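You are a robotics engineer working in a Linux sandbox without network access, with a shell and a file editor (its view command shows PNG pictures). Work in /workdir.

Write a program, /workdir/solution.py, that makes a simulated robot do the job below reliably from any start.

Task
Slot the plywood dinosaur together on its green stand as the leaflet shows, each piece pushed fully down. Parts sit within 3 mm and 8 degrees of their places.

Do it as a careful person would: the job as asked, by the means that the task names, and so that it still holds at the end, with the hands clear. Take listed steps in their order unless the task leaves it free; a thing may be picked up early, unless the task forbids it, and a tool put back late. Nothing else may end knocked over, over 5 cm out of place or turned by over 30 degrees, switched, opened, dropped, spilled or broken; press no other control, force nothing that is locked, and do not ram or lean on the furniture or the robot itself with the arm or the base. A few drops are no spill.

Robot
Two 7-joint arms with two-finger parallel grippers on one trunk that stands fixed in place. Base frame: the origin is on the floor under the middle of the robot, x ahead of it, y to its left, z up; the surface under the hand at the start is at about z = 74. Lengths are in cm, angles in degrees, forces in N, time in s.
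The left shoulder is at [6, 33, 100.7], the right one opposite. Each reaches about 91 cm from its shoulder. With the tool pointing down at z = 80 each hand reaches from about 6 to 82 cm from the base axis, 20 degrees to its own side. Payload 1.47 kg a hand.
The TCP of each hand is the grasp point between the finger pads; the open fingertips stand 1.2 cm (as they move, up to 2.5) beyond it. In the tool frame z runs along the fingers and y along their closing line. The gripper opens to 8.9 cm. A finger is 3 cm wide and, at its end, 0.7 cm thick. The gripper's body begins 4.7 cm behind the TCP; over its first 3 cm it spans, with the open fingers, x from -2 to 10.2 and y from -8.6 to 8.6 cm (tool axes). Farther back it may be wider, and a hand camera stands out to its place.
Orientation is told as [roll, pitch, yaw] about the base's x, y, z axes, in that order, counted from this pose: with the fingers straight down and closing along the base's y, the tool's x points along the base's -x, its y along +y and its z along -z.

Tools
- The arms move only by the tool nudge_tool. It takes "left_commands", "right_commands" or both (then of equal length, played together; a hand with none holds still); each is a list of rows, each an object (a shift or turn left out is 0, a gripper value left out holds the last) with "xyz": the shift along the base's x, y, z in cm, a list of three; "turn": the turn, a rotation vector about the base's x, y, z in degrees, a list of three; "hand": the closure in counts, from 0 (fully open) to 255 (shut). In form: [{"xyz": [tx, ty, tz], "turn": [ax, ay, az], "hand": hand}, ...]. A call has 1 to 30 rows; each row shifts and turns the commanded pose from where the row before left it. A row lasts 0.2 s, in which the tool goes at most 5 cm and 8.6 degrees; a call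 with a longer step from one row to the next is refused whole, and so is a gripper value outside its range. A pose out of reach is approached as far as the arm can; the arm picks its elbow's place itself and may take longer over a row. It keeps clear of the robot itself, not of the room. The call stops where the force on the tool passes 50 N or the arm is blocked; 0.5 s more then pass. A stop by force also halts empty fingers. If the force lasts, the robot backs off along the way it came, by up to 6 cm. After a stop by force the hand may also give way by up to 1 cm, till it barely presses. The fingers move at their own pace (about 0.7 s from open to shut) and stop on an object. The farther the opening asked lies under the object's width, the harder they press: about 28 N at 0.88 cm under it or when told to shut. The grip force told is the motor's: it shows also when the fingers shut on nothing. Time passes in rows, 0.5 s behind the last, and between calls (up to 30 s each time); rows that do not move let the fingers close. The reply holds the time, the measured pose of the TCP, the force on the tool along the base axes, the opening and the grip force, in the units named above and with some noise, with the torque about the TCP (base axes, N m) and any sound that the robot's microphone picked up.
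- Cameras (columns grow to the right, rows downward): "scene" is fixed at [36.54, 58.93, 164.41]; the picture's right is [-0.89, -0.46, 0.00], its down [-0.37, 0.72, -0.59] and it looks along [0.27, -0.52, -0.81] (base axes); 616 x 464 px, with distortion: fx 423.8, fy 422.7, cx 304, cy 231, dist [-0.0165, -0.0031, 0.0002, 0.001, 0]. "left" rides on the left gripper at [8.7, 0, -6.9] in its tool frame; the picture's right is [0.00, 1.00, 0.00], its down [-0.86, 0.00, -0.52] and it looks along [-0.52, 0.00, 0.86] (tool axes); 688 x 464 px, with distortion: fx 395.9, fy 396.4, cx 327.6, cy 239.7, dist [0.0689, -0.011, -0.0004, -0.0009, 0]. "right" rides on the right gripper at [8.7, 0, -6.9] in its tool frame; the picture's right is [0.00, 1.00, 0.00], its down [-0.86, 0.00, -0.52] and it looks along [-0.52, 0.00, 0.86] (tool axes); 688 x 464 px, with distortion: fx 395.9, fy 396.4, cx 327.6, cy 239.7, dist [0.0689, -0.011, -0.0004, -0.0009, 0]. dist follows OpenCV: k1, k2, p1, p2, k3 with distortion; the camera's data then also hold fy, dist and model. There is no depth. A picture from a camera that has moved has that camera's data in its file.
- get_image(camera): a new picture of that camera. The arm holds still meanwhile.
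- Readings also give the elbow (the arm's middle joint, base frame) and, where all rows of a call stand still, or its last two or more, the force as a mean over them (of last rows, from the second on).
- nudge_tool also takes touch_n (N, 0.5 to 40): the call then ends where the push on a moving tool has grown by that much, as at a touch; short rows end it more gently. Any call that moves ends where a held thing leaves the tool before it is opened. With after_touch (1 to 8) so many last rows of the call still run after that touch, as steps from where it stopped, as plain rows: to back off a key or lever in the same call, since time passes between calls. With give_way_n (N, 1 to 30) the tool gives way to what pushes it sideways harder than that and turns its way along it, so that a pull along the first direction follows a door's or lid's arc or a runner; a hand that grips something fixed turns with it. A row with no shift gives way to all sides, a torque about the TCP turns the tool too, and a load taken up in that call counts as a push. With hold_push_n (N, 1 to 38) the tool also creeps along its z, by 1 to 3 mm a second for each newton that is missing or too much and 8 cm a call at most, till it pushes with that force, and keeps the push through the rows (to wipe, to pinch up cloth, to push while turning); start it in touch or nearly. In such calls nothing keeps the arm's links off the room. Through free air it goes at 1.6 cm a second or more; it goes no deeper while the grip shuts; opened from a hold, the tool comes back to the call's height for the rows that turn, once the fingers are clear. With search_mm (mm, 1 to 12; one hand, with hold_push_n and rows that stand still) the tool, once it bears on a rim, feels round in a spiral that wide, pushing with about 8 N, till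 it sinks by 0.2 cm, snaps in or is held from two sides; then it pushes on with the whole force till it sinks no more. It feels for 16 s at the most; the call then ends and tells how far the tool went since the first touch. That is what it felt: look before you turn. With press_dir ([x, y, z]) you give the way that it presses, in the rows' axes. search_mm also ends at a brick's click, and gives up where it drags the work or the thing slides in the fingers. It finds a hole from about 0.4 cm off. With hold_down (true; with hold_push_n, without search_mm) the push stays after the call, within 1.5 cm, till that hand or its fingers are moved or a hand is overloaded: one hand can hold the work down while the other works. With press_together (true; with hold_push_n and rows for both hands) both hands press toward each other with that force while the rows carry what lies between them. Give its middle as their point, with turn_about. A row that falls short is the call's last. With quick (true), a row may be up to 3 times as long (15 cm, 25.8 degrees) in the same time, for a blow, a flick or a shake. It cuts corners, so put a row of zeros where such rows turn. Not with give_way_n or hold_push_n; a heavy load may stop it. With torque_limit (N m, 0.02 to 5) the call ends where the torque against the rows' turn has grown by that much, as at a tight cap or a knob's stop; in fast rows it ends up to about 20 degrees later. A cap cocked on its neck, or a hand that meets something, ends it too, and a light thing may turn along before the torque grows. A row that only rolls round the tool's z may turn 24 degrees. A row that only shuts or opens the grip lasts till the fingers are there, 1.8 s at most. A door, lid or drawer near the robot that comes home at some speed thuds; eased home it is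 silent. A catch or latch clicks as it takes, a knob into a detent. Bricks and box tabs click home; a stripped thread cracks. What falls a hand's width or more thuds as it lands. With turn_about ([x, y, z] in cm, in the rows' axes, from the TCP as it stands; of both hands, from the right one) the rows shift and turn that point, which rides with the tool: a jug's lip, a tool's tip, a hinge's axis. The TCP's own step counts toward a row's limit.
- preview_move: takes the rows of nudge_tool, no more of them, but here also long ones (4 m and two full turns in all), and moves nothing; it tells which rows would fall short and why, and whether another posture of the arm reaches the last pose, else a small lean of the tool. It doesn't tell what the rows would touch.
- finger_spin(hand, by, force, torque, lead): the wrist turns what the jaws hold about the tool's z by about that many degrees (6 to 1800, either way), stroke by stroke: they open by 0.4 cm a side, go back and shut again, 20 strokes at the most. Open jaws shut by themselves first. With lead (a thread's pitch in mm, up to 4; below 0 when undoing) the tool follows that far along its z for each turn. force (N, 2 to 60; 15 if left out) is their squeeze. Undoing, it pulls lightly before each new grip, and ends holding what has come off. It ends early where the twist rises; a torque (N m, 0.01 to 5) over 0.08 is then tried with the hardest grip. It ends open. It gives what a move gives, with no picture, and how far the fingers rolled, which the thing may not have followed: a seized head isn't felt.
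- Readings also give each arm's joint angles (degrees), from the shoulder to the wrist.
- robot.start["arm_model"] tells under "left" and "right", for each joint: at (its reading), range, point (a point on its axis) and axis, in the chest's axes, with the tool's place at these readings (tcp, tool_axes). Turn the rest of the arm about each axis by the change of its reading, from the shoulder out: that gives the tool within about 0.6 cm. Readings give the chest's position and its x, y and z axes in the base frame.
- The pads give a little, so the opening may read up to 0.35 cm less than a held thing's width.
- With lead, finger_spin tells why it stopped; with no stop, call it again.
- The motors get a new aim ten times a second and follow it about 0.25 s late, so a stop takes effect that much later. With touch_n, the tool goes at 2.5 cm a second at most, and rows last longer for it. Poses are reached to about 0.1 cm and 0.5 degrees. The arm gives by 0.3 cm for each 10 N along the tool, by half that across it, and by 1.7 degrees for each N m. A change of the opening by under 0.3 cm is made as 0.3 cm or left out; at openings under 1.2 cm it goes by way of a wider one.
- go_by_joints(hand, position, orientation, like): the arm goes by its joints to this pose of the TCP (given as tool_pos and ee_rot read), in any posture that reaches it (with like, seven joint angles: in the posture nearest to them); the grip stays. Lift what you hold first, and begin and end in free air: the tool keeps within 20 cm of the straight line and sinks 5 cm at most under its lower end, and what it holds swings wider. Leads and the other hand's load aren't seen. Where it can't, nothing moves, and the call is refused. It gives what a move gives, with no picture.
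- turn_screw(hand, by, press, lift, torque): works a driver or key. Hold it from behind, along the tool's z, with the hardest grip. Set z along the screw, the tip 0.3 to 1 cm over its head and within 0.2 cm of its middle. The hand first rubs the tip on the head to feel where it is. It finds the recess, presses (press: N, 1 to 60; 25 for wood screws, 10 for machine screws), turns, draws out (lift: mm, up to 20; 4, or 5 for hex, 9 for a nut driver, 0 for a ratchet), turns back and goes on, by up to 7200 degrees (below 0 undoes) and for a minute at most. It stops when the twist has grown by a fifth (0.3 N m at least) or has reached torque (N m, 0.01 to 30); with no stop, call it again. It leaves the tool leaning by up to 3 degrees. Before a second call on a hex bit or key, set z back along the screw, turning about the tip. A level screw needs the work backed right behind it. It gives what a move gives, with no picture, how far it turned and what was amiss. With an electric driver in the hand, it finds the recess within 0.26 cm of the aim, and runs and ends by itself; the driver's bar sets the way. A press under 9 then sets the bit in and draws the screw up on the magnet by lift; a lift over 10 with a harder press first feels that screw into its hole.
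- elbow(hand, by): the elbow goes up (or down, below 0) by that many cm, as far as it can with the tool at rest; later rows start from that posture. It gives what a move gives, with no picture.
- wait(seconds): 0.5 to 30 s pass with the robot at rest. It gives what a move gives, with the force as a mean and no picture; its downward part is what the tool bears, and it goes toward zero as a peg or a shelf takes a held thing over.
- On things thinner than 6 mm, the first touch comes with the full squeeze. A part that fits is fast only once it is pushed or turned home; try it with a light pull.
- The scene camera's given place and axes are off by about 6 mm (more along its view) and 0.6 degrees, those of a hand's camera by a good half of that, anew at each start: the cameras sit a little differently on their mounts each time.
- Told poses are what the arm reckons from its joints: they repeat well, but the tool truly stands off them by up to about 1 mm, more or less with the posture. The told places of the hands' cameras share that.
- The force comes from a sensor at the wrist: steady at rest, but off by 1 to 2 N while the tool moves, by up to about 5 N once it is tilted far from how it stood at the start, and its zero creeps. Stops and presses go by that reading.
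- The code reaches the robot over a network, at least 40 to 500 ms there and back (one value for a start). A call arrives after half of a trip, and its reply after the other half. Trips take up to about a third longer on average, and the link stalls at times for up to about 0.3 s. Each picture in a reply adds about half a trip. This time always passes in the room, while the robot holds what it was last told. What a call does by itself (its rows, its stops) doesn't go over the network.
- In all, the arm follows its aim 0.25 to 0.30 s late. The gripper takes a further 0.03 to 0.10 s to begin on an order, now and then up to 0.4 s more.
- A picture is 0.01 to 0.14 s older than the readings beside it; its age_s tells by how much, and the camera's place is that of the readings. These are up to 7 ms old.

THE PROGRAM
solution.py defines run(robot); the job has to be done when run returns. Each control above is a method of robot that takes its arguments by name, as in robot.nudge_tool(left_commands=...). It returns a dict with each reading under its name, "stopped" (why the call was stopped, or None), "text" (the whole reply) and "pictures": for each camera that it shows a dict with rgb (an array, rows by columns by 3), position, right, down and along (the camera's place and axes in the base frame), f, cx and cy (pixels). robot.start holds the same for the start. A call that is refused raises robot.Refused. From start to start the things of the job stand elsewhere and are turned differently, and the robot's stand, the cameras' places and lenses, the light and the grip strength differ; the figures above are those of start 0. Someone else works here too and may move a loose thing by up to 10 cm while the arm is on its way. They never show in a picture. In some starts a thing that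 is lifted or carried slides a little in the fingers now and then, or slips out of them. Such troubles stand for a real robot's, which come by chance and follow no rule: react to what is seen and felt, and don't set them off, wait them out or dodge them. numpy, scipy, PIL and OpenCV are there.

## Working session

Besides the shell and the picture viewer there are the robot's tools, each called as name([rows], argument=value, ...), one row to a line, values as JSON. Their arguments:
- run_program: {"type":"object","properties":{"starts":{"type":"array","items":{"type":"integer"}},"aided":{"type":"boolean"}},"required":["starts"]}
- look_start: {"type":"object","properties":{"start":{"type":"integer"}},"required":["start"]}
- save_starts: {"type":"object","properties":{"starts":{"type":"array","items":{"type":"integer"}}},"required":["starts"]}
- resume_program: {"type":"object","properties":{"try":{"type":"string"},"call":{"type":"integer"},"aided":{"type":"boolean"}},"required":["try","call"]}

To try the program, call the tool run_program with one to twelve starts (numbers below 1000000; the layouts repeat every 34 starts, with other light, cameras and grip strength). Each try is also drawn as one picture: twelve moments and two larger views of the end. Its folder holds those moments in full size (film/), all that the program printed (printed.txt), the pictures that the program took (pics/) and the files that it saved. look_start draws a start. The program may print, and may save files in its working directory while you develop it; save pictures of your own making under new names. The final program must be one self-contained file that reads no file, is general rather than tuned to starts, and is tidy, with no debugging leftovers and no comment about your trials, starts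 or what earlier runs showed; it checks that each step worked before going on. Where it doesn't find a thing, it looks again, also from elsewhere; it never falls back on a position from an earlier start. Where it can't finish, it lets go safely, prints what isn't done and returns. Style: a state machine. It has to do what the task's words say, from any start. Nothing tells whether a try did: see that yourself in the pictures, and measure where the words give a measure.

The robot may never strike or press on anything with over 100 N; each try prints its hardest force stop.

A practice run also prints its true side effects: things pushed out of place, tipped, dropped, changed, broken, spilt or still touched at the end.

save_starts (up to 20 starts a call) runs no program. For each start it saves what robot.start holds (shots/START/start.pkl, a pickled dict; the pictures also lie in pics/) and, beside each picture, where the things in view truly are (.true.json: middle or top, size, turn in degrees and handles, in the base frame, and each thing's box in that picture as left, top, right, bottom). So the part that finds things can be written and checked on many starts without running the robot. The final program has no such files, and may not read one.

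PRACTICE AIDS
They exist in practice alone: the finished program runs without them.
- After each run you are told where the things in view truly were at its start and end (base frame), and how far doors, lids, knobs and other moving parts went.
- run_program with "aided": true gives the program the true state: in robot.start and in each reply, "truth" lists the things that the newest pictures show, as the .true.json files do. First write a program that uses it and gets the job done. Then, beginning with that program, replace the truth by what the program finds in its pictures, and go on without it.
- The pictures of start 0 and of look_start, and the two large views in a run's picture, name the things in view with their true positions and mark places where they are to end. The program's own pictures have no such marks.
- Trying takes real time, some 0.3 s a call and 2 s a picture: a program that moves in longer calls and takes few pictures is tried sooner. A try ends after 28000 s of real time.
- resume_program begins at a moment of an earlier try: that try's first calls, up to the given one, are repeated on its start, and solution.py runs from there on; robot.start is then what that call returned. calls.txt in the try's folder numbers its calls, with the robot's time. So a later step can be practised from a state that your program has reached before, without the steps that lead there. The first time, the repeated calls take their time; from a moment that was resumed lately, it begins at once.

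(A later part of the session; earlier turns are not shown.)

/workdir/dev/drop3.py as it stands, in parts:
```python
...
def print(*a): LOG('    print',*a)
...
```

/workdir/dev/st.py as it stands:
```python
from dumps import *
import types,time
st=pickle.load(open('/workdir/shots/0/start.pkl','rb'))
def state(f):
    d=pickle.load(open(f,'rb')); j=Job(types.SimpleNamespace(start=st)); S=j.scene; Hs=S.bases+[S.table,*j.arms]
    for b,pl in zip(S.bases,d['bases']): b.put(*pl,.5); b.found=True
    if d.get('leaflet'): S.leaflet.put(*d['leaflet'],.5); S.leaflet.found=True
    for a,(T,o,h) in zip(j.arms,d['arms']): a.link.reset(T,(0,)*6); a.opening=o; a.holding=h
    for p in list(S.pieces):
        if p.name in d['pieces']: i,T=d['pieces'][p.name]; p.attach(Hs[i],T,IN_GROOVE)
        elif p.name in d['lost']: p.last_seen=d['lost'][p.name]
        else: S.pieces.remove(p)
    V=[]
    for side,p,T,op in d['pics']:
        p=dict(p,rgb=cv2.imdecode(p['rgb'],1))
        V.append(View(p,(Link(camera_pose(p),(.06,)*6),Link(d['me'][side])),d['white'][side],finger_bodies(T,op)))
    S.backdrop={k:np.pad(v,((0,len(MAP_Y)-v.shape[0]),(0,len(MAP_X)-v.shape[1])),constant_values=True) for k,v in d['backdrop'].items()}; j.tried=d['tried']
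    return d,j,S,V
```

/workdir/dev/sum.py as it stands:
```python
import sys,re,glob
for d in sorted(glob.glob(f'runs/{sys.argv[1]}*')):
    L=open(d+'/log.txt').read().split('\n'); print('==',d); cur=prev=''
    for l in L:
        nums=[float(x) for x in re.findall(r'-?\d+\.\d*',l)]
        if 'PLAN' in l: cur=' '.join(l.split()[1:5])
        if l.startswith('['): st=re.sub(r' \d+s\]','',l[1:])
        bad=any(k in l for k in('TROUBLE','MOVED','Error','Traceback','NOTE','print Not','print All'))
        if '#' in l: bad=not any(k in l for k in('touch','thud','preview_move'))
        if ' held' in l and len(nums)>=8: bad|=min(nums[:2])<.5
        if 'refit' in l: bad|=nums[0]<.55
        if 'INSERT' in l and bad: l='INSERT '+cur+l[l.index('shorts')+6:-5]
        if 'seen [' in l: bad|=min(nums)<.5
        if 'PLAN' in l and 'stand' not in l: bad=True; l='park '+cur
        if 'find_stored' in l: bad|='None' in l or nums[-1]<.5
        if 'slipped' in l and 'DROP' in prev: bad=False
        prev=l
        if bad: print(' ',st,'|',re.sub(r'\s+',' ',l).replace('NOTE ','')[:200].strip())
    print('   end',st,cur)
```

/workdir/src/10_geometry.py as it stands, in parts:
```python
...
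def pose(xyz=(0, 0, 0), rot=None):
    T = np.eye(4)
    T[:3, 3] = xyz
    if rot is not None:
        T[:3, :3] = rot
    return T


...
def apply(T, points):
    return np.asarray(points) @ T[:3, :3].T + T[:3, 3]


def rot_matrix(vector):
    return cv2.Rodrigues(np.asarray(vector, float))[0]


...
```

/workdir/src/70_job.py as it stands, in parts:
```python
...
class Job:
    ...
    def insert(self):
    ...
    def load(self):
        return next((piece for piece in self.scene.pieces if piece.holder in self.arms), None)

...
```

run_program(starts=[4,22,27,33], aided=true)

```text
start 4: the program ran to its end; ended at 1593 s after 899 calls; force stops 0; side effects: none; picture: runs/022_start4/film.png
truly, at the start (base frame, cm): dinosaur stand middle [65.2, 31.4, 75.3], turned -87.0 degrees; dinosaur backbone middle [47.9, 38.9, 78.8], turned -95.0 degrees; front legs piece middle [62.6, 60.2, 82.1], turned -89.0 degrees; hind legs piece middle [65.5, 2.3, 82.2], turned -79.0 degrees; dinosaur rib middle [62.8, 53.2, 79.6], turned -89.0 degrees; dinosaur rib middle [62.5, 63.7, 80.3], turned -89.0 degrees; dinosaur rib middle [66.8, -4.5, 80.7], turned -79.0 degrees; dinosaur rib middle [64.2, 9.2, 80.5], turned -79.0 degrees; dinosaur rib middle [62.7, 56.7, 80.0], turned -89.0 degrees; dinosaur rib middle [67.5, -8.0, 79.1], turned -79.0 degrees; dinosaur rib middle [62.3, 70.7, 78.6], turned -89.0 degrees; dinosaur rib middle [64.9, 5.8, 78.1], turned -79.0 degrees; neck frill middle [66.2, -1.1, 79.0], turned -79.0 degrees; horns piece middle [62.4, 67.2, 78.8], turned -89.0 degrees; slotted parts block middle [65.9, 0.6, 75.1], turned -79.0 degrees; grooved batten middle [47.8, 38.8, 75.1], turned -95.0 degrees
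truly, at the end (base frame, cm): dinosaur stand middle [65.3, 31.4, 75.3], turned -86.0 degrees; dinosaur backbone middle [65.2, 31.5, 87.2], turned -86.0 degrees; front legs piece middle [64.8, 38.0, 82.1], turned -86.0 degrees; hind legs piece middle [65.7, 24.0, 82.2], turned -86.0 degrees; dinosaur rib middle [64.6, 40.8, 86.9], turned -86.0 degrees; dinosaur rib middle [65.0, 35.2, 87.7], turned -87.0 degrees; dinosaur rib middle [65.2, 32.4, 87.8], turned -86.0 degrees; dinosaur rib middle [65.4, 29.6, 87.8], turned -86.0 degrees; dinosaur rib middle [65.5, 26.8, 88.1], turned -86.0 degrees; dinosaur rib middle [67.5, -8.0, 79.1], turned -79.0 degrees; dinosaur rib middle [62.3, 70.7, 78.6], turned -89.0 degrees; dinosaur rib middle [79.5, 8.9, 74.3], turned 150.0 degrees; neck frill middle [66.2, -1.1, 79.0], turned -79.0 degrees; horns piece middle [62.3, 67.2, 78.8], turned -89.0 degrees; slotted parts block middle [62.5, 62.0, 75.1], turned -89.0 degrees; grooved batten middle [47.8, 38.8, 75.1], turned -95.0 degrees
Setback: the piece slipped out of the left hand.
Setback: the fingers missed the pink rib.
Setback: the fingers missed the pink rib.
Setback: the fingers missed the pink rib.
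Setback: the fingers missed the pink rib.
Setback: the fingers met something beside the pink rib.
Setback: the fingers missed the pink rib.
Setback: the fingers missed the pink rib.
Setback: the fingers missed the pink rib.
Not mounted: pink rib, purple rib, blue rib, horns, frill.

start 22: the program ran to its end; ended at 754 s after 379 calls; force stops 0; side effects: none; picture: runs/022_start22/film.png
truly, at the start (base frame, cm): dinosaur stand middle [70.1, 15.6, 75.3], turned 132.0 degrees; dinosaur backbone middle [46.1, 7.6, 78.8], turned -92.0 degrees; front legs piece middle [63.1, 44.9, 82.1], turned -104.0 degrees; hind legs piece middle [71.9, -13.8, 82.2], turned -99.0 degrees; dinosaur rib middle [61.4, 38.1, 79.6], turned -104.0 degrees; dinosaur rib middle [64.0, 48.3, 80.3], turned -104.0 degrees; dinosaur rib middle [70.8, -20.7, 80.7], turned -99.0 degrees; dinosaur rib middle [73.0, -6.9, 80.5], turned -99.0 degrees; dinosaur rib middle [62.3, 41.5, 80.0], turned -104.0 degrees; dinosaur rib middle [70.3, -24.2, 79.1], turned -99.0 degrees; dinosaur rib middle [65.7, 55.1, 78.6], turned -104.0 degrees; dinosaur rib middle [72.4, -10.3, 78.1], turned -99.0 degrees; neck frill middle [71.3, -17.3, 79.0], turned -99.0 degrees; horns piece middle [64.8, 51.7, 78.8], turned -104.0 degrees; grooved batten middle [46.1, 7.5, 75.1], turned -92.0 degrees; slotted parts block middle [71.6, -15.5, 75.1], turned -99.0 degrees
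truly, at the end (base frame, cm): dinosaur stand middle [70.1, 15.6, 75.3], turned 132.0 degrees; dinosaur backbone middle [46.1, 7.6, 78.8], turned -92.0 degrees; front legs piece middle [53.4, -2.2, 81.3], turned -89.0 degrees; hind legs piece middle [71.9, -13.8, 82.2], turned -99.0 degrees; dinosaur rib middle [61.4, 38.1, 79.6], turned -104.0 degrees; dinosaur rib middle [64.0, 48.3, 80.3], turned -104.0 degrees; dinosaur rib middle [70.8, -20.7, 80.7], turned -99.0 degrees; dinosaur rib middle [73.0, -6.9, 80.5], turned -99.0 degrees; dinosaur rib middle [62.3, 41.5, 80.0], turned -104.0 degrees; dinosaur rib middle [70.3, -24.2, 79.1], turned -99.0 degrees; dinosaur rib middle [65.7, 55.1, 78.6], turned -104.0 degrees; dinosaur rib middle [72.4, -10.3, 78.1], turned -99.0 degrees; neck frill middle [71.3, -17.3, 79.0], turned -99.0 degrees; horns piece middle [64.8, 51.7, 78.8], turned -104.0 degrees; slotted parts block middle [63.6, 46.6, 75.1], turned -104.0 degrees
Setback: the left hand does not reach its aim.
Setback: the left hand does not reach its aim.
Setback: the left hand does not reach its aim.
Setback: the left hand does not reach its aim.
Setback: the left hand does not reach its aim.
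Setback: the left hand does not reach its aim.
Setback: the left hand does not reach its aim.
Setback: the left hand does not reach its aim.
Setback: the left hand does not reach its aim.
Not mounted: front legs, hind legs, backbone, orange rib, red rib, teal rib, green rib, yellow rib, pink rib, purple rib, blue rib, horns, frill.

start 27: the program ran to its end; ended at 1012 s after 527 calls; force stops 0; side effects: none; picture: runs/022_start27/film.png
truly, at the start (base frame, cm): dinosaur stand middle [71.6, 23.9, 75.3], turned -100.0 degrees; dinosaur backbone middle [52.2, 33.6, 78.8], turned -91.0 degrees; front legs piece middle [69.1, 54.9, 82.1], turned -102.0 degrees; hind legs piece middle [68.8, -7.0, 82.2], turned -58.0 degrees; dinosaur rib middle [67.7, 48.0, 79.6], turned -102.0 degrees; dinosaur rib middle [69.8, 58.3, 80.3], turned -102.0 degrees; dinosaur rib middle [72.5, -12.9, 80.7], turned -58.0 degrees; dinosaur rib middle [65.1, -1.0, 80.5], turned -58.0 degrees; dinosaur rib middle [68.4, 51.4, 80.0], turned -102.0 degrees; dinosaur rib middle [74.4, -15.9, 79.1], turned -58.0 degrees; dinosaur rib middle [71.2, 65.2, 78.6], turned -102.0 degrees; dinosaur rib middle [67.0, -4.0, 78.1], turned -58.0 degrees; neck frill middle [70.7, -10.0, 79.0], turned -58.0 degrees; horns piece middle [70.4, 61.7, 78.8], turned -102.0 degrees; grooved batten middle [52.2, 33.4, 75.1], turned -91.0 degrees; slotted parts block middle [69.7, -8.5, 75.1], turned -58.0 degrees
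truly, at the end (base frame, cm): dinosaur stand middle [71.7, 23.9, 75.3], turned -100.0 degrees; dinosaur backbone middle [71.7, 24.0, 87.2], turned -100.0 degrees; front legs piece middle [72.8, 30.3, 82.1], turned -100.0 degrees; hind legs piece middle [70.4, 16.6, 82.2], turned -100.0 degrees; dinosaur rib middle [73.3, 33.1, 86.9], turned -100.0 degrees; dinosaur rib middle [72.3, 27.6, 87.7], turned -100.0 degrees; dinosaur rib middle [71.8, 24.8, 87.8], turned -100.0 degrees; dinosaur rib middle [71.3, 22.1, 87.8], turned -100.0 degrees; dinosaur rib middle [70.9, 19.3, 88.1], turned -99.0 degrees; dinosaur rib middle [69.9, 13.8, 87.1], turned -100.0 degrees; dinosaur rib middle [69.4, 11.0, 86.1], turned -100.0 degrees; dinosaur rib middle [68.9, 8.3, 85.2], turned -100.0 degrees; neck frill middle [73.7, 35.9, 88.6], turned -100.0 degrees; horns piece middle [74.2, 38.6, 88.0], turned -100.0 degrees; slotted parts block middle [69.4, 56.6, 75.1], turned -102.0 degrees; grooved batten middle [52.2, 33.4, 75.1], turned -91.0 degrees
All pieces are mounted.

start 33: the program ran to its end; ended at 821 s after 525 calls; force stops 0; side effects: none; picture: runs/022_start33/film.png
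truly, at the start (base frame, cm): dinosaur stand middle [66.1, 10.1, 75.3], turned -87.0 degrees; dinosaur backbone middle [47.0, 5.9, 78.8], turned -84.0 degrees; front legs piece middle [68.9, 40.3, 82.1], turned -84.0 degrees; hind legs piece middle [68.4, -19.4, 82.2], turned -90.0 degrees; dinosaur rib middle [69.5, 33.4, 79.6], turned -84.0 degrees; dinosaur rib middle [68.5, 43.8, 80.3], turned -84.0 degrees; dinosaur rib middle [68.4, -26.4, 80.7], turned -90.0 degrees; dinosaur rib middle [68.5, -12.4, 80.5], turned -90.0 degrees; dinosaur rib middle [69.2, 36.9, 80.0], turned -84.0 degrees; dinosaur rib middle [68.4, -29.9, 79.1], turned -90.0 degrees; dinosaur rib middle [67.8, 50.8, 78.6], turned -84.0 degrees; dinosaur rib middle [68.4, -15.9, 78.1], turned -90.0 degrees; neck frill middle [68.4, -22.9, 79.0], turned -90.0 degrees; horns piece middle [68.1, 47.3, 78.8], turned -84.0 degrees; grooved batten middle [47.0, 5.7, 75.1], turned -84.0 degrees; slotted parts block middle [68.4, -21.2, 75.1], turned -90.0 degrees
truly, at the end (base frame, cm): dinosaur stand middle [66.1, 10.1, 75.3], turned -87.0 degrees; dinosaur backbone middle [66.1, 10.3, 87.2], turned -88.0 degrees; front legs piece middle [65.8, 16.7, 82.1], turned -87.0 degrees; hind legs piece middle [66.4, 2.7, 82.2], turned -87.0 degrees; dinosaur rib middle [65.7, 19.6, 86.9], turned -87.0 degrees; dinosaur rib middle [65.9, 14.0, 87.7], turned -88.0 degrees; dinosaur rib middle [66.1, 11.2, 87.8], turned -88.0 degrees; dinosaur rib middle [66.2, 8.4, 87.8], turned -87.0 degrees; dinosaur rib middle [66.3, 5.6, 88.1], turned -88.0 degrees; dinosaur rib middle [66.5, 0.0, 87.1], turned -88.0 degrees; dinosaur rib middle [66.7, -2.8, 86.1], turned -88.0 degrees; dinosaur rib middle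 [66.8, -5.6, 85.2], turned -88.0 degrees; neck frill middle [65.6, 22.4, 88.6], turned -88.0 degrees; horns piece middle [65.5, 25.1, 88.0], turned -88.0 degrees; slotted parts block middle [68.7, 42.1, 75.1], turned -84.0 degrees
Setback: the piece slipped out of the left hand.
All pieces are mounted.
```

```bash
cd /workdir && python3 dev/sum.py 022 | cut -c1-170 | head -90; grep -n "find_leaflet" runs/022*/log.txt | cut -c1-120 | awk 'NR%3==1'
```

```text
== runs/022_start22
  57 carry | TROUBLE the left hand does not reach its aim
  98 carry | TROUBLE the left hand does not reach its aim
  137 carry | TROUBLE the left hand does not reach its aim
  177 carry | TROUBLE the left hand does not reach its aim
  216 carry | TROUBLE the left hand does not reach its aim
  255 carry | TROUBLE the left hand does not reach its aim
  294 carry | TROUBLE the left hand does not reach its aim
  333 carry | TROUBLE the left hand does not reach its aim
  372 carry | TROUBLE the left hand does not reach its aim
   end 379 report front legs left stand
== runs/022_start27
  250 choose | park yellow rib right block
  370 choose | park blue rib right block
  455 choose | park frill right block cost
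   end 527 report frill left stand cost
== runs/022_start33
  99 choose | park green rib right block
  114 align | in_hand search 0.83 vs [(0.58), (0.91)]
  185 pick | # 196 nudge_tool stopped in row 1 (left hand): the held thing left the tool; the commanded pose is now the measured one
  185 pick | TROUBLE the piece slipped out of the left hand
  251 search | found red rib block [70. 33. 80.] tilt 0 err 0.1
  307 insert | INSERT teal rib left stand [ 1.38 1.34 -0. ]
   end 525 report frill right stand cost
== runs/022_start4
  17 take_stock | seen [0.89 0.76 0.89 0.86 0.86 0.78 0.72 0.79 0.61 0.87 0.47 0.95 0.58]
  89 insert | INSERT hind legs left stand [1.54 1.52 0.06]
  102 choose | park red rib left block
  122 align | slid red rib 0.6 err 0.7
  133 choose | park green rib left block
  150 align | refit_piece ['155_left', '156_right'] [(0.52), (0.84)] [-0.33 0.4 0. -0.21 -0.05 -0.15]
  150 align | in_hand search 0.59 vs [(0.52), (0.84)]
  150 align | slid green rib 0.5 err 0.5
  179 align | slid backbone 0.4 err 0.4
  204 align | slid orange rib 0.5 err 0.5
  229 align | slid red rib 0.5 err 0.5
  256 align | slid teal rib 0.5 err 0.5
  284 align | slid green rib 0.6 err 0.5
  309 align | slid yellow rib 0.5 err 0.6
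  335 carry | TROUBLE the piece slipped out of the left hand
  389 search | found pink rib table [78. 7. 74.] tilt 90 err 0.1
  404 gather | # 416 nudge_tool the left forearm leant on something, up to 21 N
  404 gather | # 417 nudge_tool the left forearm leant on something, up to 23 N
  404 gather | TROUBLE the fingers missed the pink rib
  471 gather | # 482 nudge_tool the left forearm leant on something, up to 17 N
  471 gather | # 483 nudge_tool the left forearm leant on something, up to 18 N
  471 gather | # 484 nudge_tool the left forearm leant on something, up to 7 N
  471 gather | TROUBLE the fingers missed the pink rib
  484 withdraw | # 485 nudge_tool the left forearm leant on something, up to 6 N
  484 withdraw | # 486 nudge_tool the left forearm leant on something, up to 5 N
  502 take_stock | seen [0.72 0.69 0.87 0.84 0.74 0.76 0.87 0.84 0.14 0.81 0.75 0.96 0.77] missing pink rib
  536 search | found pink rib table [79. 9. 74.] tilt 90 err 0.2
  551 gather | # 566 nudge_tool the left forearm leant on something, up to 31 N
  551 gather | # 567 nudge_tool the left forearm leant on something, up to 33 N
  551 gather | # 568 nudge_tool the left forearm leant on something, up to 32 N
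  551 gather | TROUBLE the fingers missed the pink rib
  568 withdraw | # 569 nudge_tool the left forearm leant on something, up to 31 N
  568 withdraw | # 570 nudge_tool the left forearm leant on something, up to 31 N
  620 gather | # 631 nudge_tool the left forearm leant on something, up to 28 N
  620 gather | # 632 nudge_tool the left forearm leant on something, up to 31 N | hardest press of base, trunk or arm so far: 31 N
  620 gather | # 633 nudge_tool the left forearm leant on something, up to 31 N | hardest press of base, trunk or arm so far: 31 N
  620 gather | TROUBLE the fingers missed the pink rib
  633 withdraw | # 634 nudge_tool the left forearm leant on something, up to 29 N | hardest press of base, trunk or arm so far: 31 N
  633 withdraw | # 635 nudge_tool the left forearm leant on something, up to 28 N | hardest press of base, trunk or arm so far: 31 N
  635 survey | # 636 nudge_tool hardest press of base, trunk or arm so far: 31 N
  635 survey | # 637 go_by_joints hardest press of base, trunk or arm so far: 31 N
  635 survey | # 638 go_by_joints hardest press of base, trunk or arm so far: 31 N
  635 survey | # 640 go_by_joints hardest press of base, trunk or arm so far: 31 N
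  635 survey | # 642 go_by_joints hardest press of base, trunk or arm so far: 31 N
  635 survey | # 643 go_by_joints hardest press of base, trunk or arm so far: 31 N
  635 survey | # 644 nudge_tool hardest press of base, trunk or arm so far: 31 N
  635 survey | # 646 go_by_joints hardest press of base, trunk or arm so far: 31 N
  635 survey | # 648 go_by_joints hardest press of base, trunk or arm so far: 31 N
  635 survey | # 650 go_by_joints hardest press of base, trunk or arm so far: 31 N
  651 take_stock | # 652 go_by_joints hardest press of base, trunk or arm so far: 31 N
  651 take_stock | # 654 go_by_joints hardest press of base, trunk or arm so far: 31 N
  651 take_stock | # 656 go_by_joints hardest press of base, trunk or arm so far: 31 N
  651 take_stock | # 657 nudge_tool hardest press of base, trunk or arm so far: 31 N
  651 take_stock | # 659 nudge_tool hardest press of base, trunk or arm so far: 31 N
  651 take_stock | # 660 go_by_joints hardest press of base, trunk or arm so far: 31 N
  651 take_stock | # 662 go_by_joints hardest press of base, trunk or arm so far: 31 N
  651 take_stock | # 664 go_by_joints hardest press of base, trunk or arm so far: 31 N
  651 take_stock | # 666 go_by_joints hardest press of base, trunk or arm so far: 31 N
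  651 take_stock | # 668 go_by_joints hardest press of base, trunk or arm so far: 31 N
  651 take_stock | # 670 go_by_joints hardest press of base, trunk or arm so far: 31 N
  651 take_stock | # 672 go_by_joints hardest press of base, trunk or arm so far: 31 N
  651 take_stock | # 674 go_by_joints hardest press of base, trunk or arm so far: 31 N
  651 take_stock | # 675 nudge_tool hardest press of base, trunk or arm so far: 31 N
  651 take_stock | # 677 nudge_tool hardest press of base, trunk or arm so far: 31 N
  651 take_stock | # 678 go_by_joints hardest press of base, trunk or arm so far: 31 N
runs/022_start22/log.txt:8:    find_leaflet True [99.95 16.86 91.01] 0.46
runs/022_start22/log.txt:65:    find_leaflet True [99.34 17.33 89.39] 0.84
runs/022_start22/log.txt:104:    find_leaflet True [99.31 17.34 89.37] 0.83
runs/022_start27/log.txt:8:    find_leaflet True [100.09  19.75  99.3 ] 0.73
runs/022_start4/log.txt:8:    find_leaflet True [93.91 35.57 74.33] 0.69
runs/022_start4/log.txt:263:    find_leaflet True [93.95 35.55 74.29] 0.69
runs/022_start4/log.txt:394:    find_leaflet True [94.02 35.54 74.25] 0.73Exception ignored on flushing sys.stdout:
BrokenPipeError: [Errno 32] Broken pipe
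```

```bash
cd /workdir && sed -n 20,50p runs/022_start22/log.txt | cut -c1-300; grep -n -A16 "^\[404" runs/022_start4/log.txt | cut -c1-330; grep -A2 "TROUBLE the fingers" runs/022_start4/log.txt | grep arms | cut -c1-300; ls runs/022_start4/film
```

```text
    find_stored horns ('block', ([64.91, 51.56, 74.79]), (0.94))
    find_stored pink rib ('block', ([ 72.42, -10.49,  74.82]), (0.79))
    seen [0.88 0.94 0.87 0.89 0.84 0.79 0.94 0.9  0.83 0.81 0.74 0.95 0.79]
    mounts [([ 0.12,  0.2 , -0.12,  0.34, -0.1 , -0.21]), ([ 0.22,  0.53,  0.11, -0.2 ,  0.31,  0.09])] [([ 70.23,  15.44, 132.28]), ([ 46.11,   7.32, -92.55]), ([ 71.72, -15.72, -98.84]), ([63.68, 46.5 , 75.74])]
    cpu 21.4
[48 84s] choose
  PLAN front legs left stand cost 1.6 w0.6 at [-0.1 11.7] dir [-0.3 -1.  -0. ]
[48 84s] pick
    refit ['053_left'] block 0.85 [-0.03 -0.06 -0.01 -0.03  0.    0.  ]
    grasp left 0.6 0.61 [0.6, -0.4, -0.1] lean 15
[57 122s] carry
  TROUBLE the left hand does not reach its aim
      arms [(([ 62.91,  44.93,  90.48, 175.17, -22.13,  23.37]), [-17.1, 16.1, 3.6, 111.4, 9.7, 39.4, -35.0], 0.61), (([  53.97,  -55.09,  110.03, -180.  ,    0.31,    0.16]), [-22.2, 10.9, -2.9, 81.7, 0.5, 87.5, -24.9], 8.87)]
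[57 122s] withdraw
[57 122s] examine
    refit_piece ['061_left', '062_right'] [(0.91), (0.97)] [ 0.05  0.01 -0.01 -0.02  0.04  0.02]
[62 128s] survey
   !!! TILTED 64 {'name': 'front legs piece', 'centre': [52.5, 55.0, 103.8], 'size': [0.6, 9.4, 14.7], 'yaw': -90.0, 'tilt': 15, 'foot_top_z': [95.5, 112.1]}
[76 149s] take_stock
    find_leaflet True [99.34 18.27 89.56] 0.65
    mounts [([0., 0., 0., 0., 0., 0.]), ([ 0.17,  0.48,  0.14, -0.29,  0.28,  0.15])] [([ 70.22,  15.5 , 132.28]), ([ 46.1 ,   7.38, -92.59]), ([ 71.68, -15.67, -98.89]), ([63.67, 46.53, 75.73])]
[98 186s] choose
[98 186s] choose_seat
  PLAN front legs left stand cost 1.4 w0.6 at [-0.2 11.7] dir [-0.3 -1.   0. ]
[98 186s] carry
  TROUBLE the left hand does not reach its aim
      arms [(([ 53.98,  54.98, 110.01, 180.  ,  -0.31,   0.16]), [-21.6, 10.7, -3.5, 82.0, 0.7, 87.3, -25.2], 0.61), (([  53.99,  -55.06,  109.98, -179.9 ,    0.16,    0.16]), [-22.7, 10.9, -2.4, 81.8, 0.5, 87.5, -24.9], 8.87)]
[99 202s] withdraw
[99 202s] examine
    refit_piece ['102_left', '103_right'] [(0.92), (0.94)] [ 0.02 -0.2   0.03  0.26  0.1   0.35]
[103 206s] survey
229:[404 644s] choose
230:[404 644s] gather
231-    refit_piece ['413_left'] [(0.93)] [ 0.02 -0.04  0.    0.03 -0.02  0.19]
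232-      # 416 nudge_tool the left forearm leant on something, up to 21 N
233-      # 417 nudge_tool the left forearm leant on something, up to 23 N
234-   !!! TILTED 417 {'name': 'dinosaur rib', 'centre': [79.1, 7.9, 74.3], 'size': [0.6, 4.4, 6.6], 'yaw': -88.0, 'tilt': 90, 'foot_top_z': [74.0, 74.6]}
235-    grasp left 4.4 0.0 [-2.7, -5.8, 12.5] lean 36
236-   !!! TILTED 418 {'name': 'dinosaur rib', 'centre': [79.0, 7.6, 74.3], 'size': [0.6, 4.4, 6.6], 'yaw': 143.0, 'tilt': 90, 'foot_top_z': [74.0, 74.6]}
237-  TROUBLE the fingers missed the pink rib
238-      arms [(([ 80.31,   5.37,  77.25, 153.2 , -51.92,  49.96]), [8.4, 63.0, 16.4, 69.5, -1.4, 15.2, -24.6], 5.57), (([ 54.07, -54.94, 110.06, 179.9 ,  -0.  ,   0.16]), [-23.3, 10.7, -1.4, 81.8, 0.2, 87.3, -24.6], 8.88)]
239-[418 681s] withdraw
240-[420 684s] survey
241-    find_base block True [ 65.79   0.71 100.8 ]
242-[436 710s] take_stock
243-    find_leaflet True [94.03 35.55 73.9 ] 0.87
244-    seen [0.67 0.65 0.87 0.83 0.7  0.68 0.85 0.85 0.87 0.88 0.68 0.92 0.73]
245-    mounts [([ 0.36,  0.06, -0.87, -0.15,  0.03,  0.23]), ([0., 0., 0., 0., 0., 0.])] [([ 65.08,  31.44, -86.65]), ([ 47.72,  38.8 , -95.08]), ([ 62.46,  61.98, -88.57]), ([ 65.78,   0.59, 100.7 ])]
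246-    cpu 18.8
      arms [(([ 80.31,   5.37,  77.25, 153.2 , -51.92,  49.96]), [8.4, 63.0, 16.4, 69.5, -1.4, 15.2, -24.6], 5.57), (([ 54.07, -54.94, 110.06, 179.9 ,  -0.  ,   0.16]), [-23.3, 10.7, -1.4, 81.8, 0.2, 87.3, -24.6], 8.88)]
      arms [(([ 80.86,   6.21,  77.17, 156.48, -46.32,  51.17]), [9.9, 62.9, 13.3, 69.3, -3.8, 13.9, -17.1], 5.59), (([  54.01,  -55.01,  109.97, -180.  ,    0.16,    0.16]), [-20.6, 10.9, -4.7, 81.8, 0.8, 87.4, -25.1], 8.88)]
      arms [(([ 81.86,   7.83,  77.73, 160.48, -36.07,  52.99]), [10.9, 62.8, 10.1, 68.6, -9.0, 13.2, -4.6], 5.57), (([ 54.07, -54.94, 109.97, 179.9 ,  -0.31,   0.31]), [-22.1, 10.6, -2.8, 82.1, 0.5, 87.0, -24.7], 8.88)]
      arms [(([ 81.78,   7.79,  77.54, 160.83, -35.42,  52.94]), [11.5, 62.8, 9.3, 68.8, -8.7, 12.9, -3.9], 5.59), (([  54.07,  -54.94,  110.02, -179.8 ,   -0.  ,   -0.16]), [-22.2, 10.9, -2.8, 81.7, 0.7, 87.4, -25.0], 8.88)]
      arms [(([ 81.87,   7.97,  77.83, 160.44, -35.82,  53.1 ]), [10.6, 62.7, 10.4, 68.8, -9.7, 13.2, -4.1], 5.59), (([ 54.06, -54.94, 109.94, 180.  ,   0.  ,  -0.16]), [-22.0, 10.9, -3.0, 81.7, 0.6, 87.4, -24.9], 8.88)]
      arms [(([ 81.84,   7.93,  77.7 , 160.71, -35.68,  52.91]), [11.1, 62.7, 9.7, 68.7, -9.0, 13.2, -4.1], 5.57), (([  53.95,  -55.15,  109.99, -179.9 ,    0.16,   -0.16]), [-22.1, 10.8, -3.2, 81.9, 0.7, 87.3, -25.1], 8.88)]
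      arms [(([ 81.79,   7.83,  77.53, 160.72, -35.64,  52.54]), [11.4, 62.9, 9.5, 68.6, -7.9, 13.3, -4.8], 5.59), (([ 54.02, -54.98, 109.99, 179.9 ,   0.31,   0.47]), [-23.2, 10.6, -1.7, 82.2, 0.4, 87.0, -25.0], 8.88)]
      arms [(([ 81.51,   7.86,  77.24, 160.98, -36.05,  52.07]), [11.4, 62.6, 9.4, 69.3, -8.2, 13.3, -4.7], 5.59), (([  54.01,  -54.98,  109.97, -180.  ,    0.16,    0.16]), [-21.4, 10.9, -3.7, 81.7, 0.6, 87.5, -25.0], 8.88)]
00_0s.png
01_53s.png
02_104s.png
03_163s.png
04_253s.png
05_350s.png
06_539s.png
07_734s.png
08_915s.png
09_1128s.png
10_1324s.png
11_1593s.png
```

View /workdir/runs/022_start4/film.png

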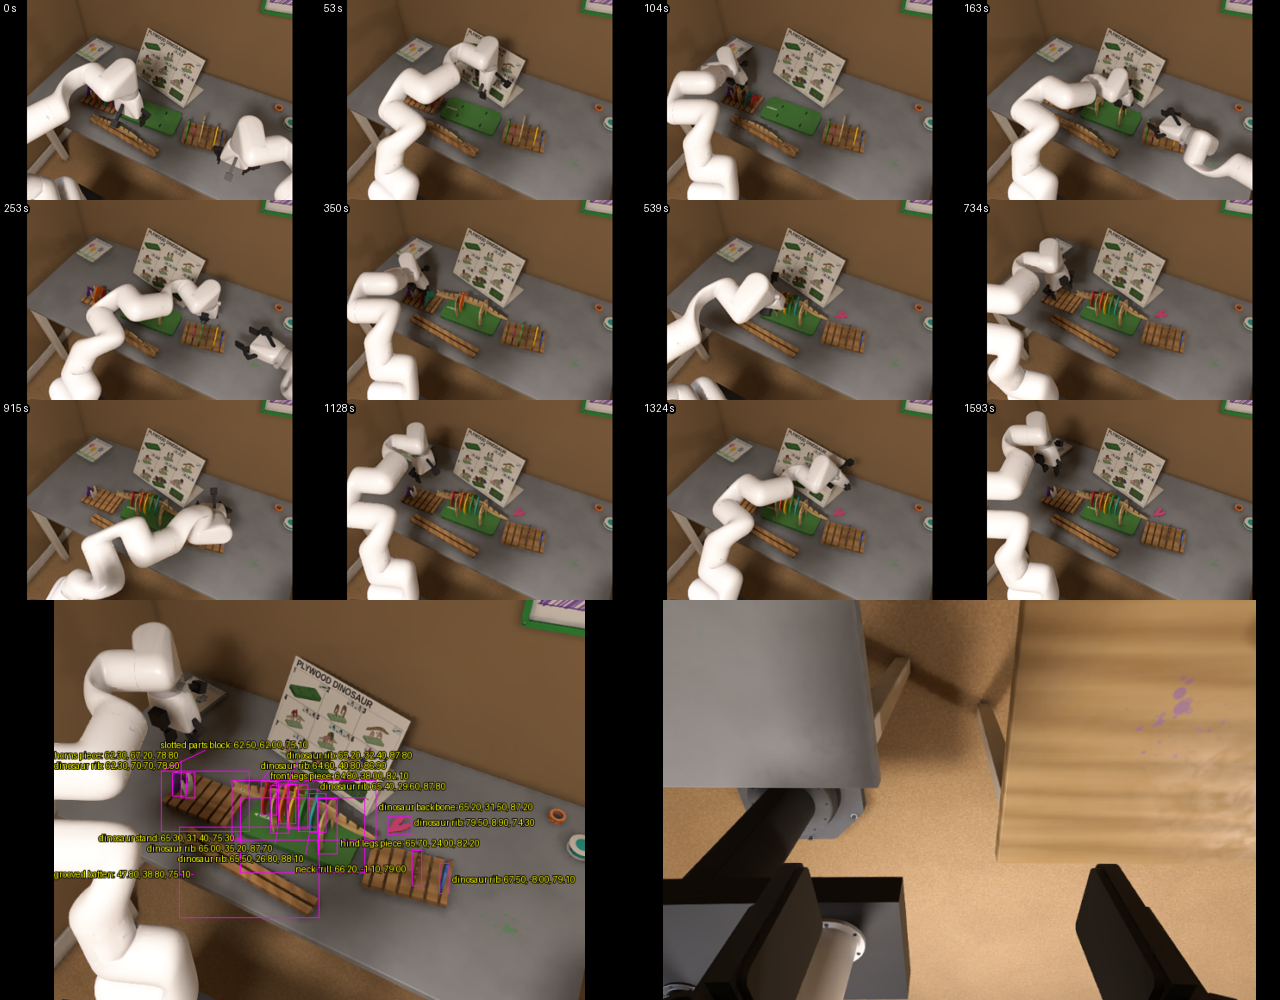

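```bash
cd /workdir && export OMP_NUM_THREADS=1 OPENBLAS_NUM_THREADS=1 && ls dev && cat > dev/fk2.py <<'P'
import sys; sys.path.insert(0,'/workdir/dev')
from st import *
def fk(side,q,st=st):
    m=st['arm_model'][side]; chest=pose(st['chest position'],np.array(st['chest axes']).T)
    T=np.eye(4); pts=[];axs=[]
    for a,p,ax,qq in zip(m['at'],m['point'],m['axis'],q):
        pts.append(apply(chest@T,p)); axs.append((chest@T)[:3,:3]@ax)
        T=T@pose(p)@pose(rot=rot_matrix(np.array(ax)*math.radians(qq-a)))@pose(-np.array(p))
    return np.array(pts),np.array(axs),chest@T@pose(m['tcp'],np.array(m['tool_axes']).T)
if __name__=='__main__':
  for q in ([8.4, 63.0, 16.4, 69.5, -1.4, 15.2, -24.6],[11.5, 62.8, 9.3, 68.8, -8.7, 12.9, -3.9],[-17.1, 16.1, 3.6, 111.4, 9.7, 39.4, -35.0]):
    p,a,T=fk('left',q,pickle.load(open('shots/4/start.pkl','rb'))); print(np.hstack([p,a]).round(2)); print(T.round(2))
P
python3 dev/fk2.py; python3 - <<'P'
import cv2
im=cv2.imread('/workdir/runs/022_start4/film/08_915s.png'); print(im.shape)
b=cv2.imread('/workdir/runs/022_start4/film/04_253s.png')
import numpy as np
cv2.imwrite('/workdir/view/a.png',np.hstack([im,b]))
P
```

```text
base.py
cal1.py
cal2.py
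cal3.py
chk.py
chk2.py
col2.py
colors.py
drop1.py
drop2.py
drop3.py
dumps.py
ed.py
ev.py
ex1.py
ex2.py
ex3.py
ex4.py
ex5.py
ex6.py
ex7.py
fs.py
hook.py
ins1.py
l2.py
layouts.py
lib.py
mont.py
mount30.pkl
r2.py
reach.py
rect.py
st.py
sum.py
t2.py
t3.py
t_find.py
t_leaf.py
t_lost.py
t_plan.py
t_rescue.py
t_search.py
[[  6.04  33.   100.69   0.     0.    -1.  ]
 [  6.04  33.   100.69   0.15   0.99   0.  ]
 [ 31.86  29.18 113.99  -0.88   0.13  -0.45]
 [ 33.9   27.38 109.51   0.27   0.93  -0.25]
 [ 62.32  14.8   93.15  -0.67   0.37   0.64]
 [ 62.32  14.8   93.15   0.28   0.93  -0.23]
 [ 73.24  10.51  89.35  -0.47   0.35   0.81]]
[[ 0.64 -0.61  0.47 80.29]
 [-0.5  -0.8  -0.35  5.31]
 [ 0.59 -0.01 -0.81 77.22]
 [ 0.    0.    0.    1.  ]]
[[  6.04  33.   100.69   0.     0.    -1.  ]
 [  6.04  33.   100.69   0.2    0.98   0.  ]
 [ 31.57  27.8  114.08  -0.87   0.18  -0.46]
 [ 33.72  26.49 109.48   0.27   0.95  -0.14]
 [ 62.75  15.78  92.87  -0.7    0.3    0.65]
 [ 62.75  15.78  92.87   0.37   0.93  -0.03]
 [ 73.76  11.34  89.55  -0.54   0.24   0.81]]
[[ 0.73 -0.42  0.54 81.88]
 [-0.34 -0.91 -0.24  7.75]
 [ 0.59 -0.01 -0.81 77.49]
 [ 0.    0.    0.    1.  ]]
[[  6.04  33.   100.69   0.     0.    -1.  ]
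 [  6.04  33.   100.69  -0.29   0.96   0.  ]
 [ 13.8   35.39 128.84  -0.27  -0.08  -0.96]
 [ 18.71  36.55 127.39  -0.24   0.97  -0.02]
 [ 49.77  43.82 112.71  -0.77  -0.18   0.61]
 [ 49.77  43.82 112.71  -0.33   0.93  -0.15]
 [ 59.15  45.91 104.99  -0.26   0.07   0.96]]
[[ 0.93 -0.25  0.26 62.98]
 [-0.24 -0.97 -0.07 44.93]
 [ 0.26 -0.   -0.96 90.55]
 [ 0.    0.    0.    1.  ]]
(400, 640, 3)
```

View /workdir/view/a.png

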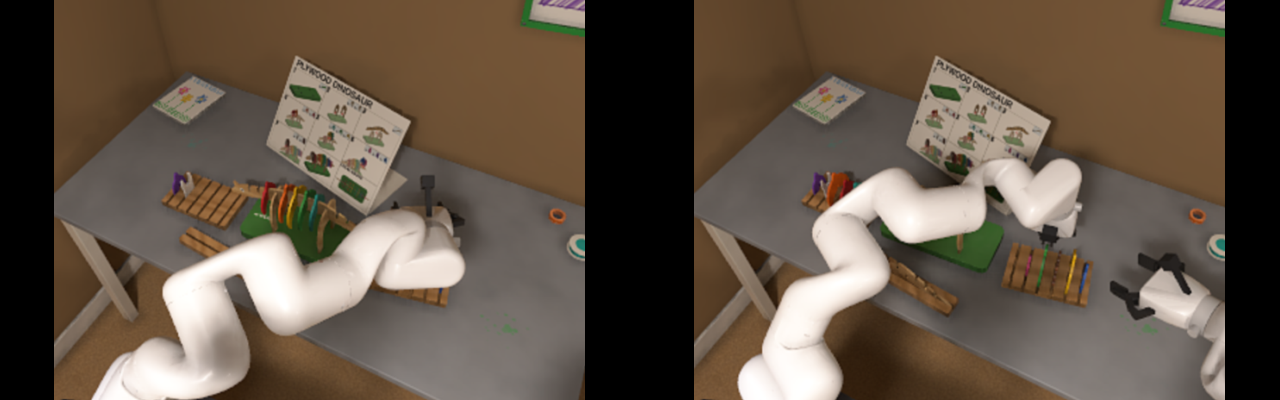

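```bash
cd /workdir && grep -n "mounts" runs/022_*/log.txt | cut -c1-170 | awk -F: '$1!=p||NR>9&&NR<16{print} {p=$1}' | head -12; grep -n -A14 "^\[204" runs/022_start4/log.txt | cut -c1-230; grep INSERT runs/022_start4/log.txt | cut -c1-150; grep INSERT runs/022_start33/log.txt | cut -c1-150
```

```text
runs/022_start22/log.txt:23:    mounts [([ 0.12,  0.2 , -0.12,  0.34, -0.1 , -0.21]), ([ 0.22,  0.53,  0.11, -0.2 ,  0.31,  0.09])] [([ 70.23,  15.44, 132.28]), ([ 46.11,
runs/022_start27/log.txt:23:    mounts [([ 0.24, -0.22,  0.36,  0.33, -0.12,  0.22]), ([ 0.48,  0.22,  0.21, -0.11, -0.2 ,  0.19])] [([ 71.64,  23.88, -99.62]), ([ 52.1 ,
runs/022_start33/log.txt:23:    mounts [([ 0.45,  0.47,  0.04, -0.24,  0.31,  0.14]), ([-0.12,  0.22,  0.53, -0.19,  0.1 , -0.17])] [([ 66.11,  10.11, -87.34]), ([46.98, 
runs/022_start33/log.txt:124:    mounts [([ 0.47,  0.44,  0.03, -0.29,  0.28,  0.14]), ([-0.11,  0.21,  0.5 , -0.15,  0.09, -0.12])] [([ 66.1 ,  10.11, -87.35]), ([46.96,
runs/022_start4/log.txt:23:    mounts [([ 0.36,  0.07, -0.85, -0.14,  0.  ,  0.17]), ([0., 0., 0., 0., 0., 0.])] [([ 65.09,  31.48, -86.59]), ([ 47.73,  38.82, -95.  ]), 
runs/022_start4/log.txt:221:    mounts [([ 0.34,  0.06, -0.85, -0.15,  0.02,  0.2 ]), ([0., 0., 0., 0., 0., 0.])] [([ 65.09,  31.47, -86.6 ]), ([ 47.73,  38.84, -95.01]),
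runs/022_start4/log.txt:245:    mounts [([ 0.36,  0.06, -0.87, -0.15,  0.03,  0.23]), ([0., 0., 0., 0., 0., 0.])] [([ 65.08,  31.44, -86.65]), ([ 47.72,  38.8 , -95.08]),
121:[204 317s] align
122-    refit ['208_left', '209_right'] stand 0.85 [-0.02  0.03 -0.02 -0.02  0.03 -0.04] ('cam', ([-0.13,  0.36, -0.06, -0.3 , -0.2 , -0.06]))
123-    refit_piece ['208_left', '209_right'] [(0.82), (0.94)] [ 0.28  0.33 -0.01  0.17 -0.05 -0.24]
124-    NOTE slid orange rib 0.5 err 0.5
125-    refit ['208_left', '209_right'] stand 0.85 [ 0.    0.   -0.02 -0.02  0.03 -0.  ] ('cam', ([-0.12,  0.37, -0.06, -0.3 , -0.2 , -0.05]))
126-      held [(0.91), (0.94)] [-0.31 -0.36 -0.02  0.15  0.   -0.13]
127-[209 324s] insert
128-    INSERT orange rib [ 0.02 -0.03  0.04 -0.08 -0.02  0.04] shorts [-0.03] 
129-[211 331s] release
130-    refit ['214_left', '215_right'] stand 0.87 [ 0.02  0.01 -0.03 -0.01  0.03  0.  ] ('cam', ([-0.11,  0.38, -0.08, -0.31, -0.21, -0.07]))
131-    seen [0.96]
132-[215 334s] choose
133-  PLAN red rib left stand cost 1.8 w0.6 at [0.1 8.5] dir [ 0.2 -1.   0. ]
134-[215 334s] pick
135-    refit ['221_left'] block 0.9 [ 0.03 -0.02 -0.05 -0.01 -0.   -0.01]
    INSERT front legs [ 0.05  0.05 -0.02 -0.23 -0.16  0.23] shorts [0.05] 
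    INSERT hind legs [-0.04  0.06  0.05 -0.26 -0.05 -0.07] shorts [1.54 1.52 0.06] NOTE
    INSERT red rib [ 0.04  0.1   0.05 -0.08 -0.19 -0.07] shorts [0.1] 
    INSERT green rib [ 0.02  0.09 -0.04 -0.07 -0.16  0.08] shorts [0.09] 
    INSERT backbone [-0.   -0.04 -0.06  0.2  -0.16  0.07] shorts [-0.04] 
    INSERT orange rib [ 0.02 -0.03  0.04 -0.08 -0.02  0.04] shorts [-0.03] 
    INSERT red rib [ 0.03 -0.06 -0.02 -0.   -0.03  0.05] shorts [-0.06] 
    INSERT teal rib [ 0.01  0.02  0.05 -0.2   0.05 -0.06] shorts [1.36 0.02] 
    INSERT green rib [-0.02  0.05  0.02 -0.19  0.23  0.15] shorts [0.05] 
    INSERT yellow rib [-0.06 -0.    0.07 -0.13  0.1  -0.14] shorts [-0.] 
    INSERT front legs [-0.03  0.03  0.05  0.01 -0.28 -0.06] shorts [0.03] 
    INSERT hind legs [-0.02  0.05  0.02 -0.1   0.29  0.  ] shorts [0.05] 
    INSERT green rib [-0.05  0.06  0.09 -0.18 -0.09 -0.17] shorts [0.06] 
    INSERT backbone [ 0.02  0.01  0.01 -0.27 -0.19  0.14] shorts [0.01] 
    INSERT orange rib [ 0.03 -0.02 -0.   -0.06  0.06 -0.28] shorts [-0.02] 
    INSERT red rib [-0.06 -0.06 -0.09 -0.03 -0.1  -0.09] shorts [-0.06] 
    INSERT teal rib [ 0.01 -0.   -0.01 -0.11 -0.07  0.2 ] shorts [ 1.38  1.34 -0.  ] NOTE
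    INSERT green rib [ 0.01  0.01  0.1  -0.17 -0.16  0.16] shorts [0.01] 
    INSERT yellow rib [ 0.   -0.06  0.1  -0.22 -0.06 -0.03] shorts [-0.06] 
    INSERT pink rib [-0.06 -0.25 -0.02 -0.01  0.07 -0.25] shorts [-0.25] 
    INSERT purple rib [-0.14 -0.02  0.02 -0.09  0.17 -0.17] shorts [-0.02] 
    INSERT blue rib [-0.    0.04  0.05 -0.06  0.15  0.06] shorts [0.04] 
    INSERT horns [-0.16 -0.33  0.    0.17 -0.15 -0.45] shorts [ 1.59 -0.33] 
    INSERT frill [-0.05  0.04  0.12 -0.1  -0.14 -0.14] shorts [0.04] 
```

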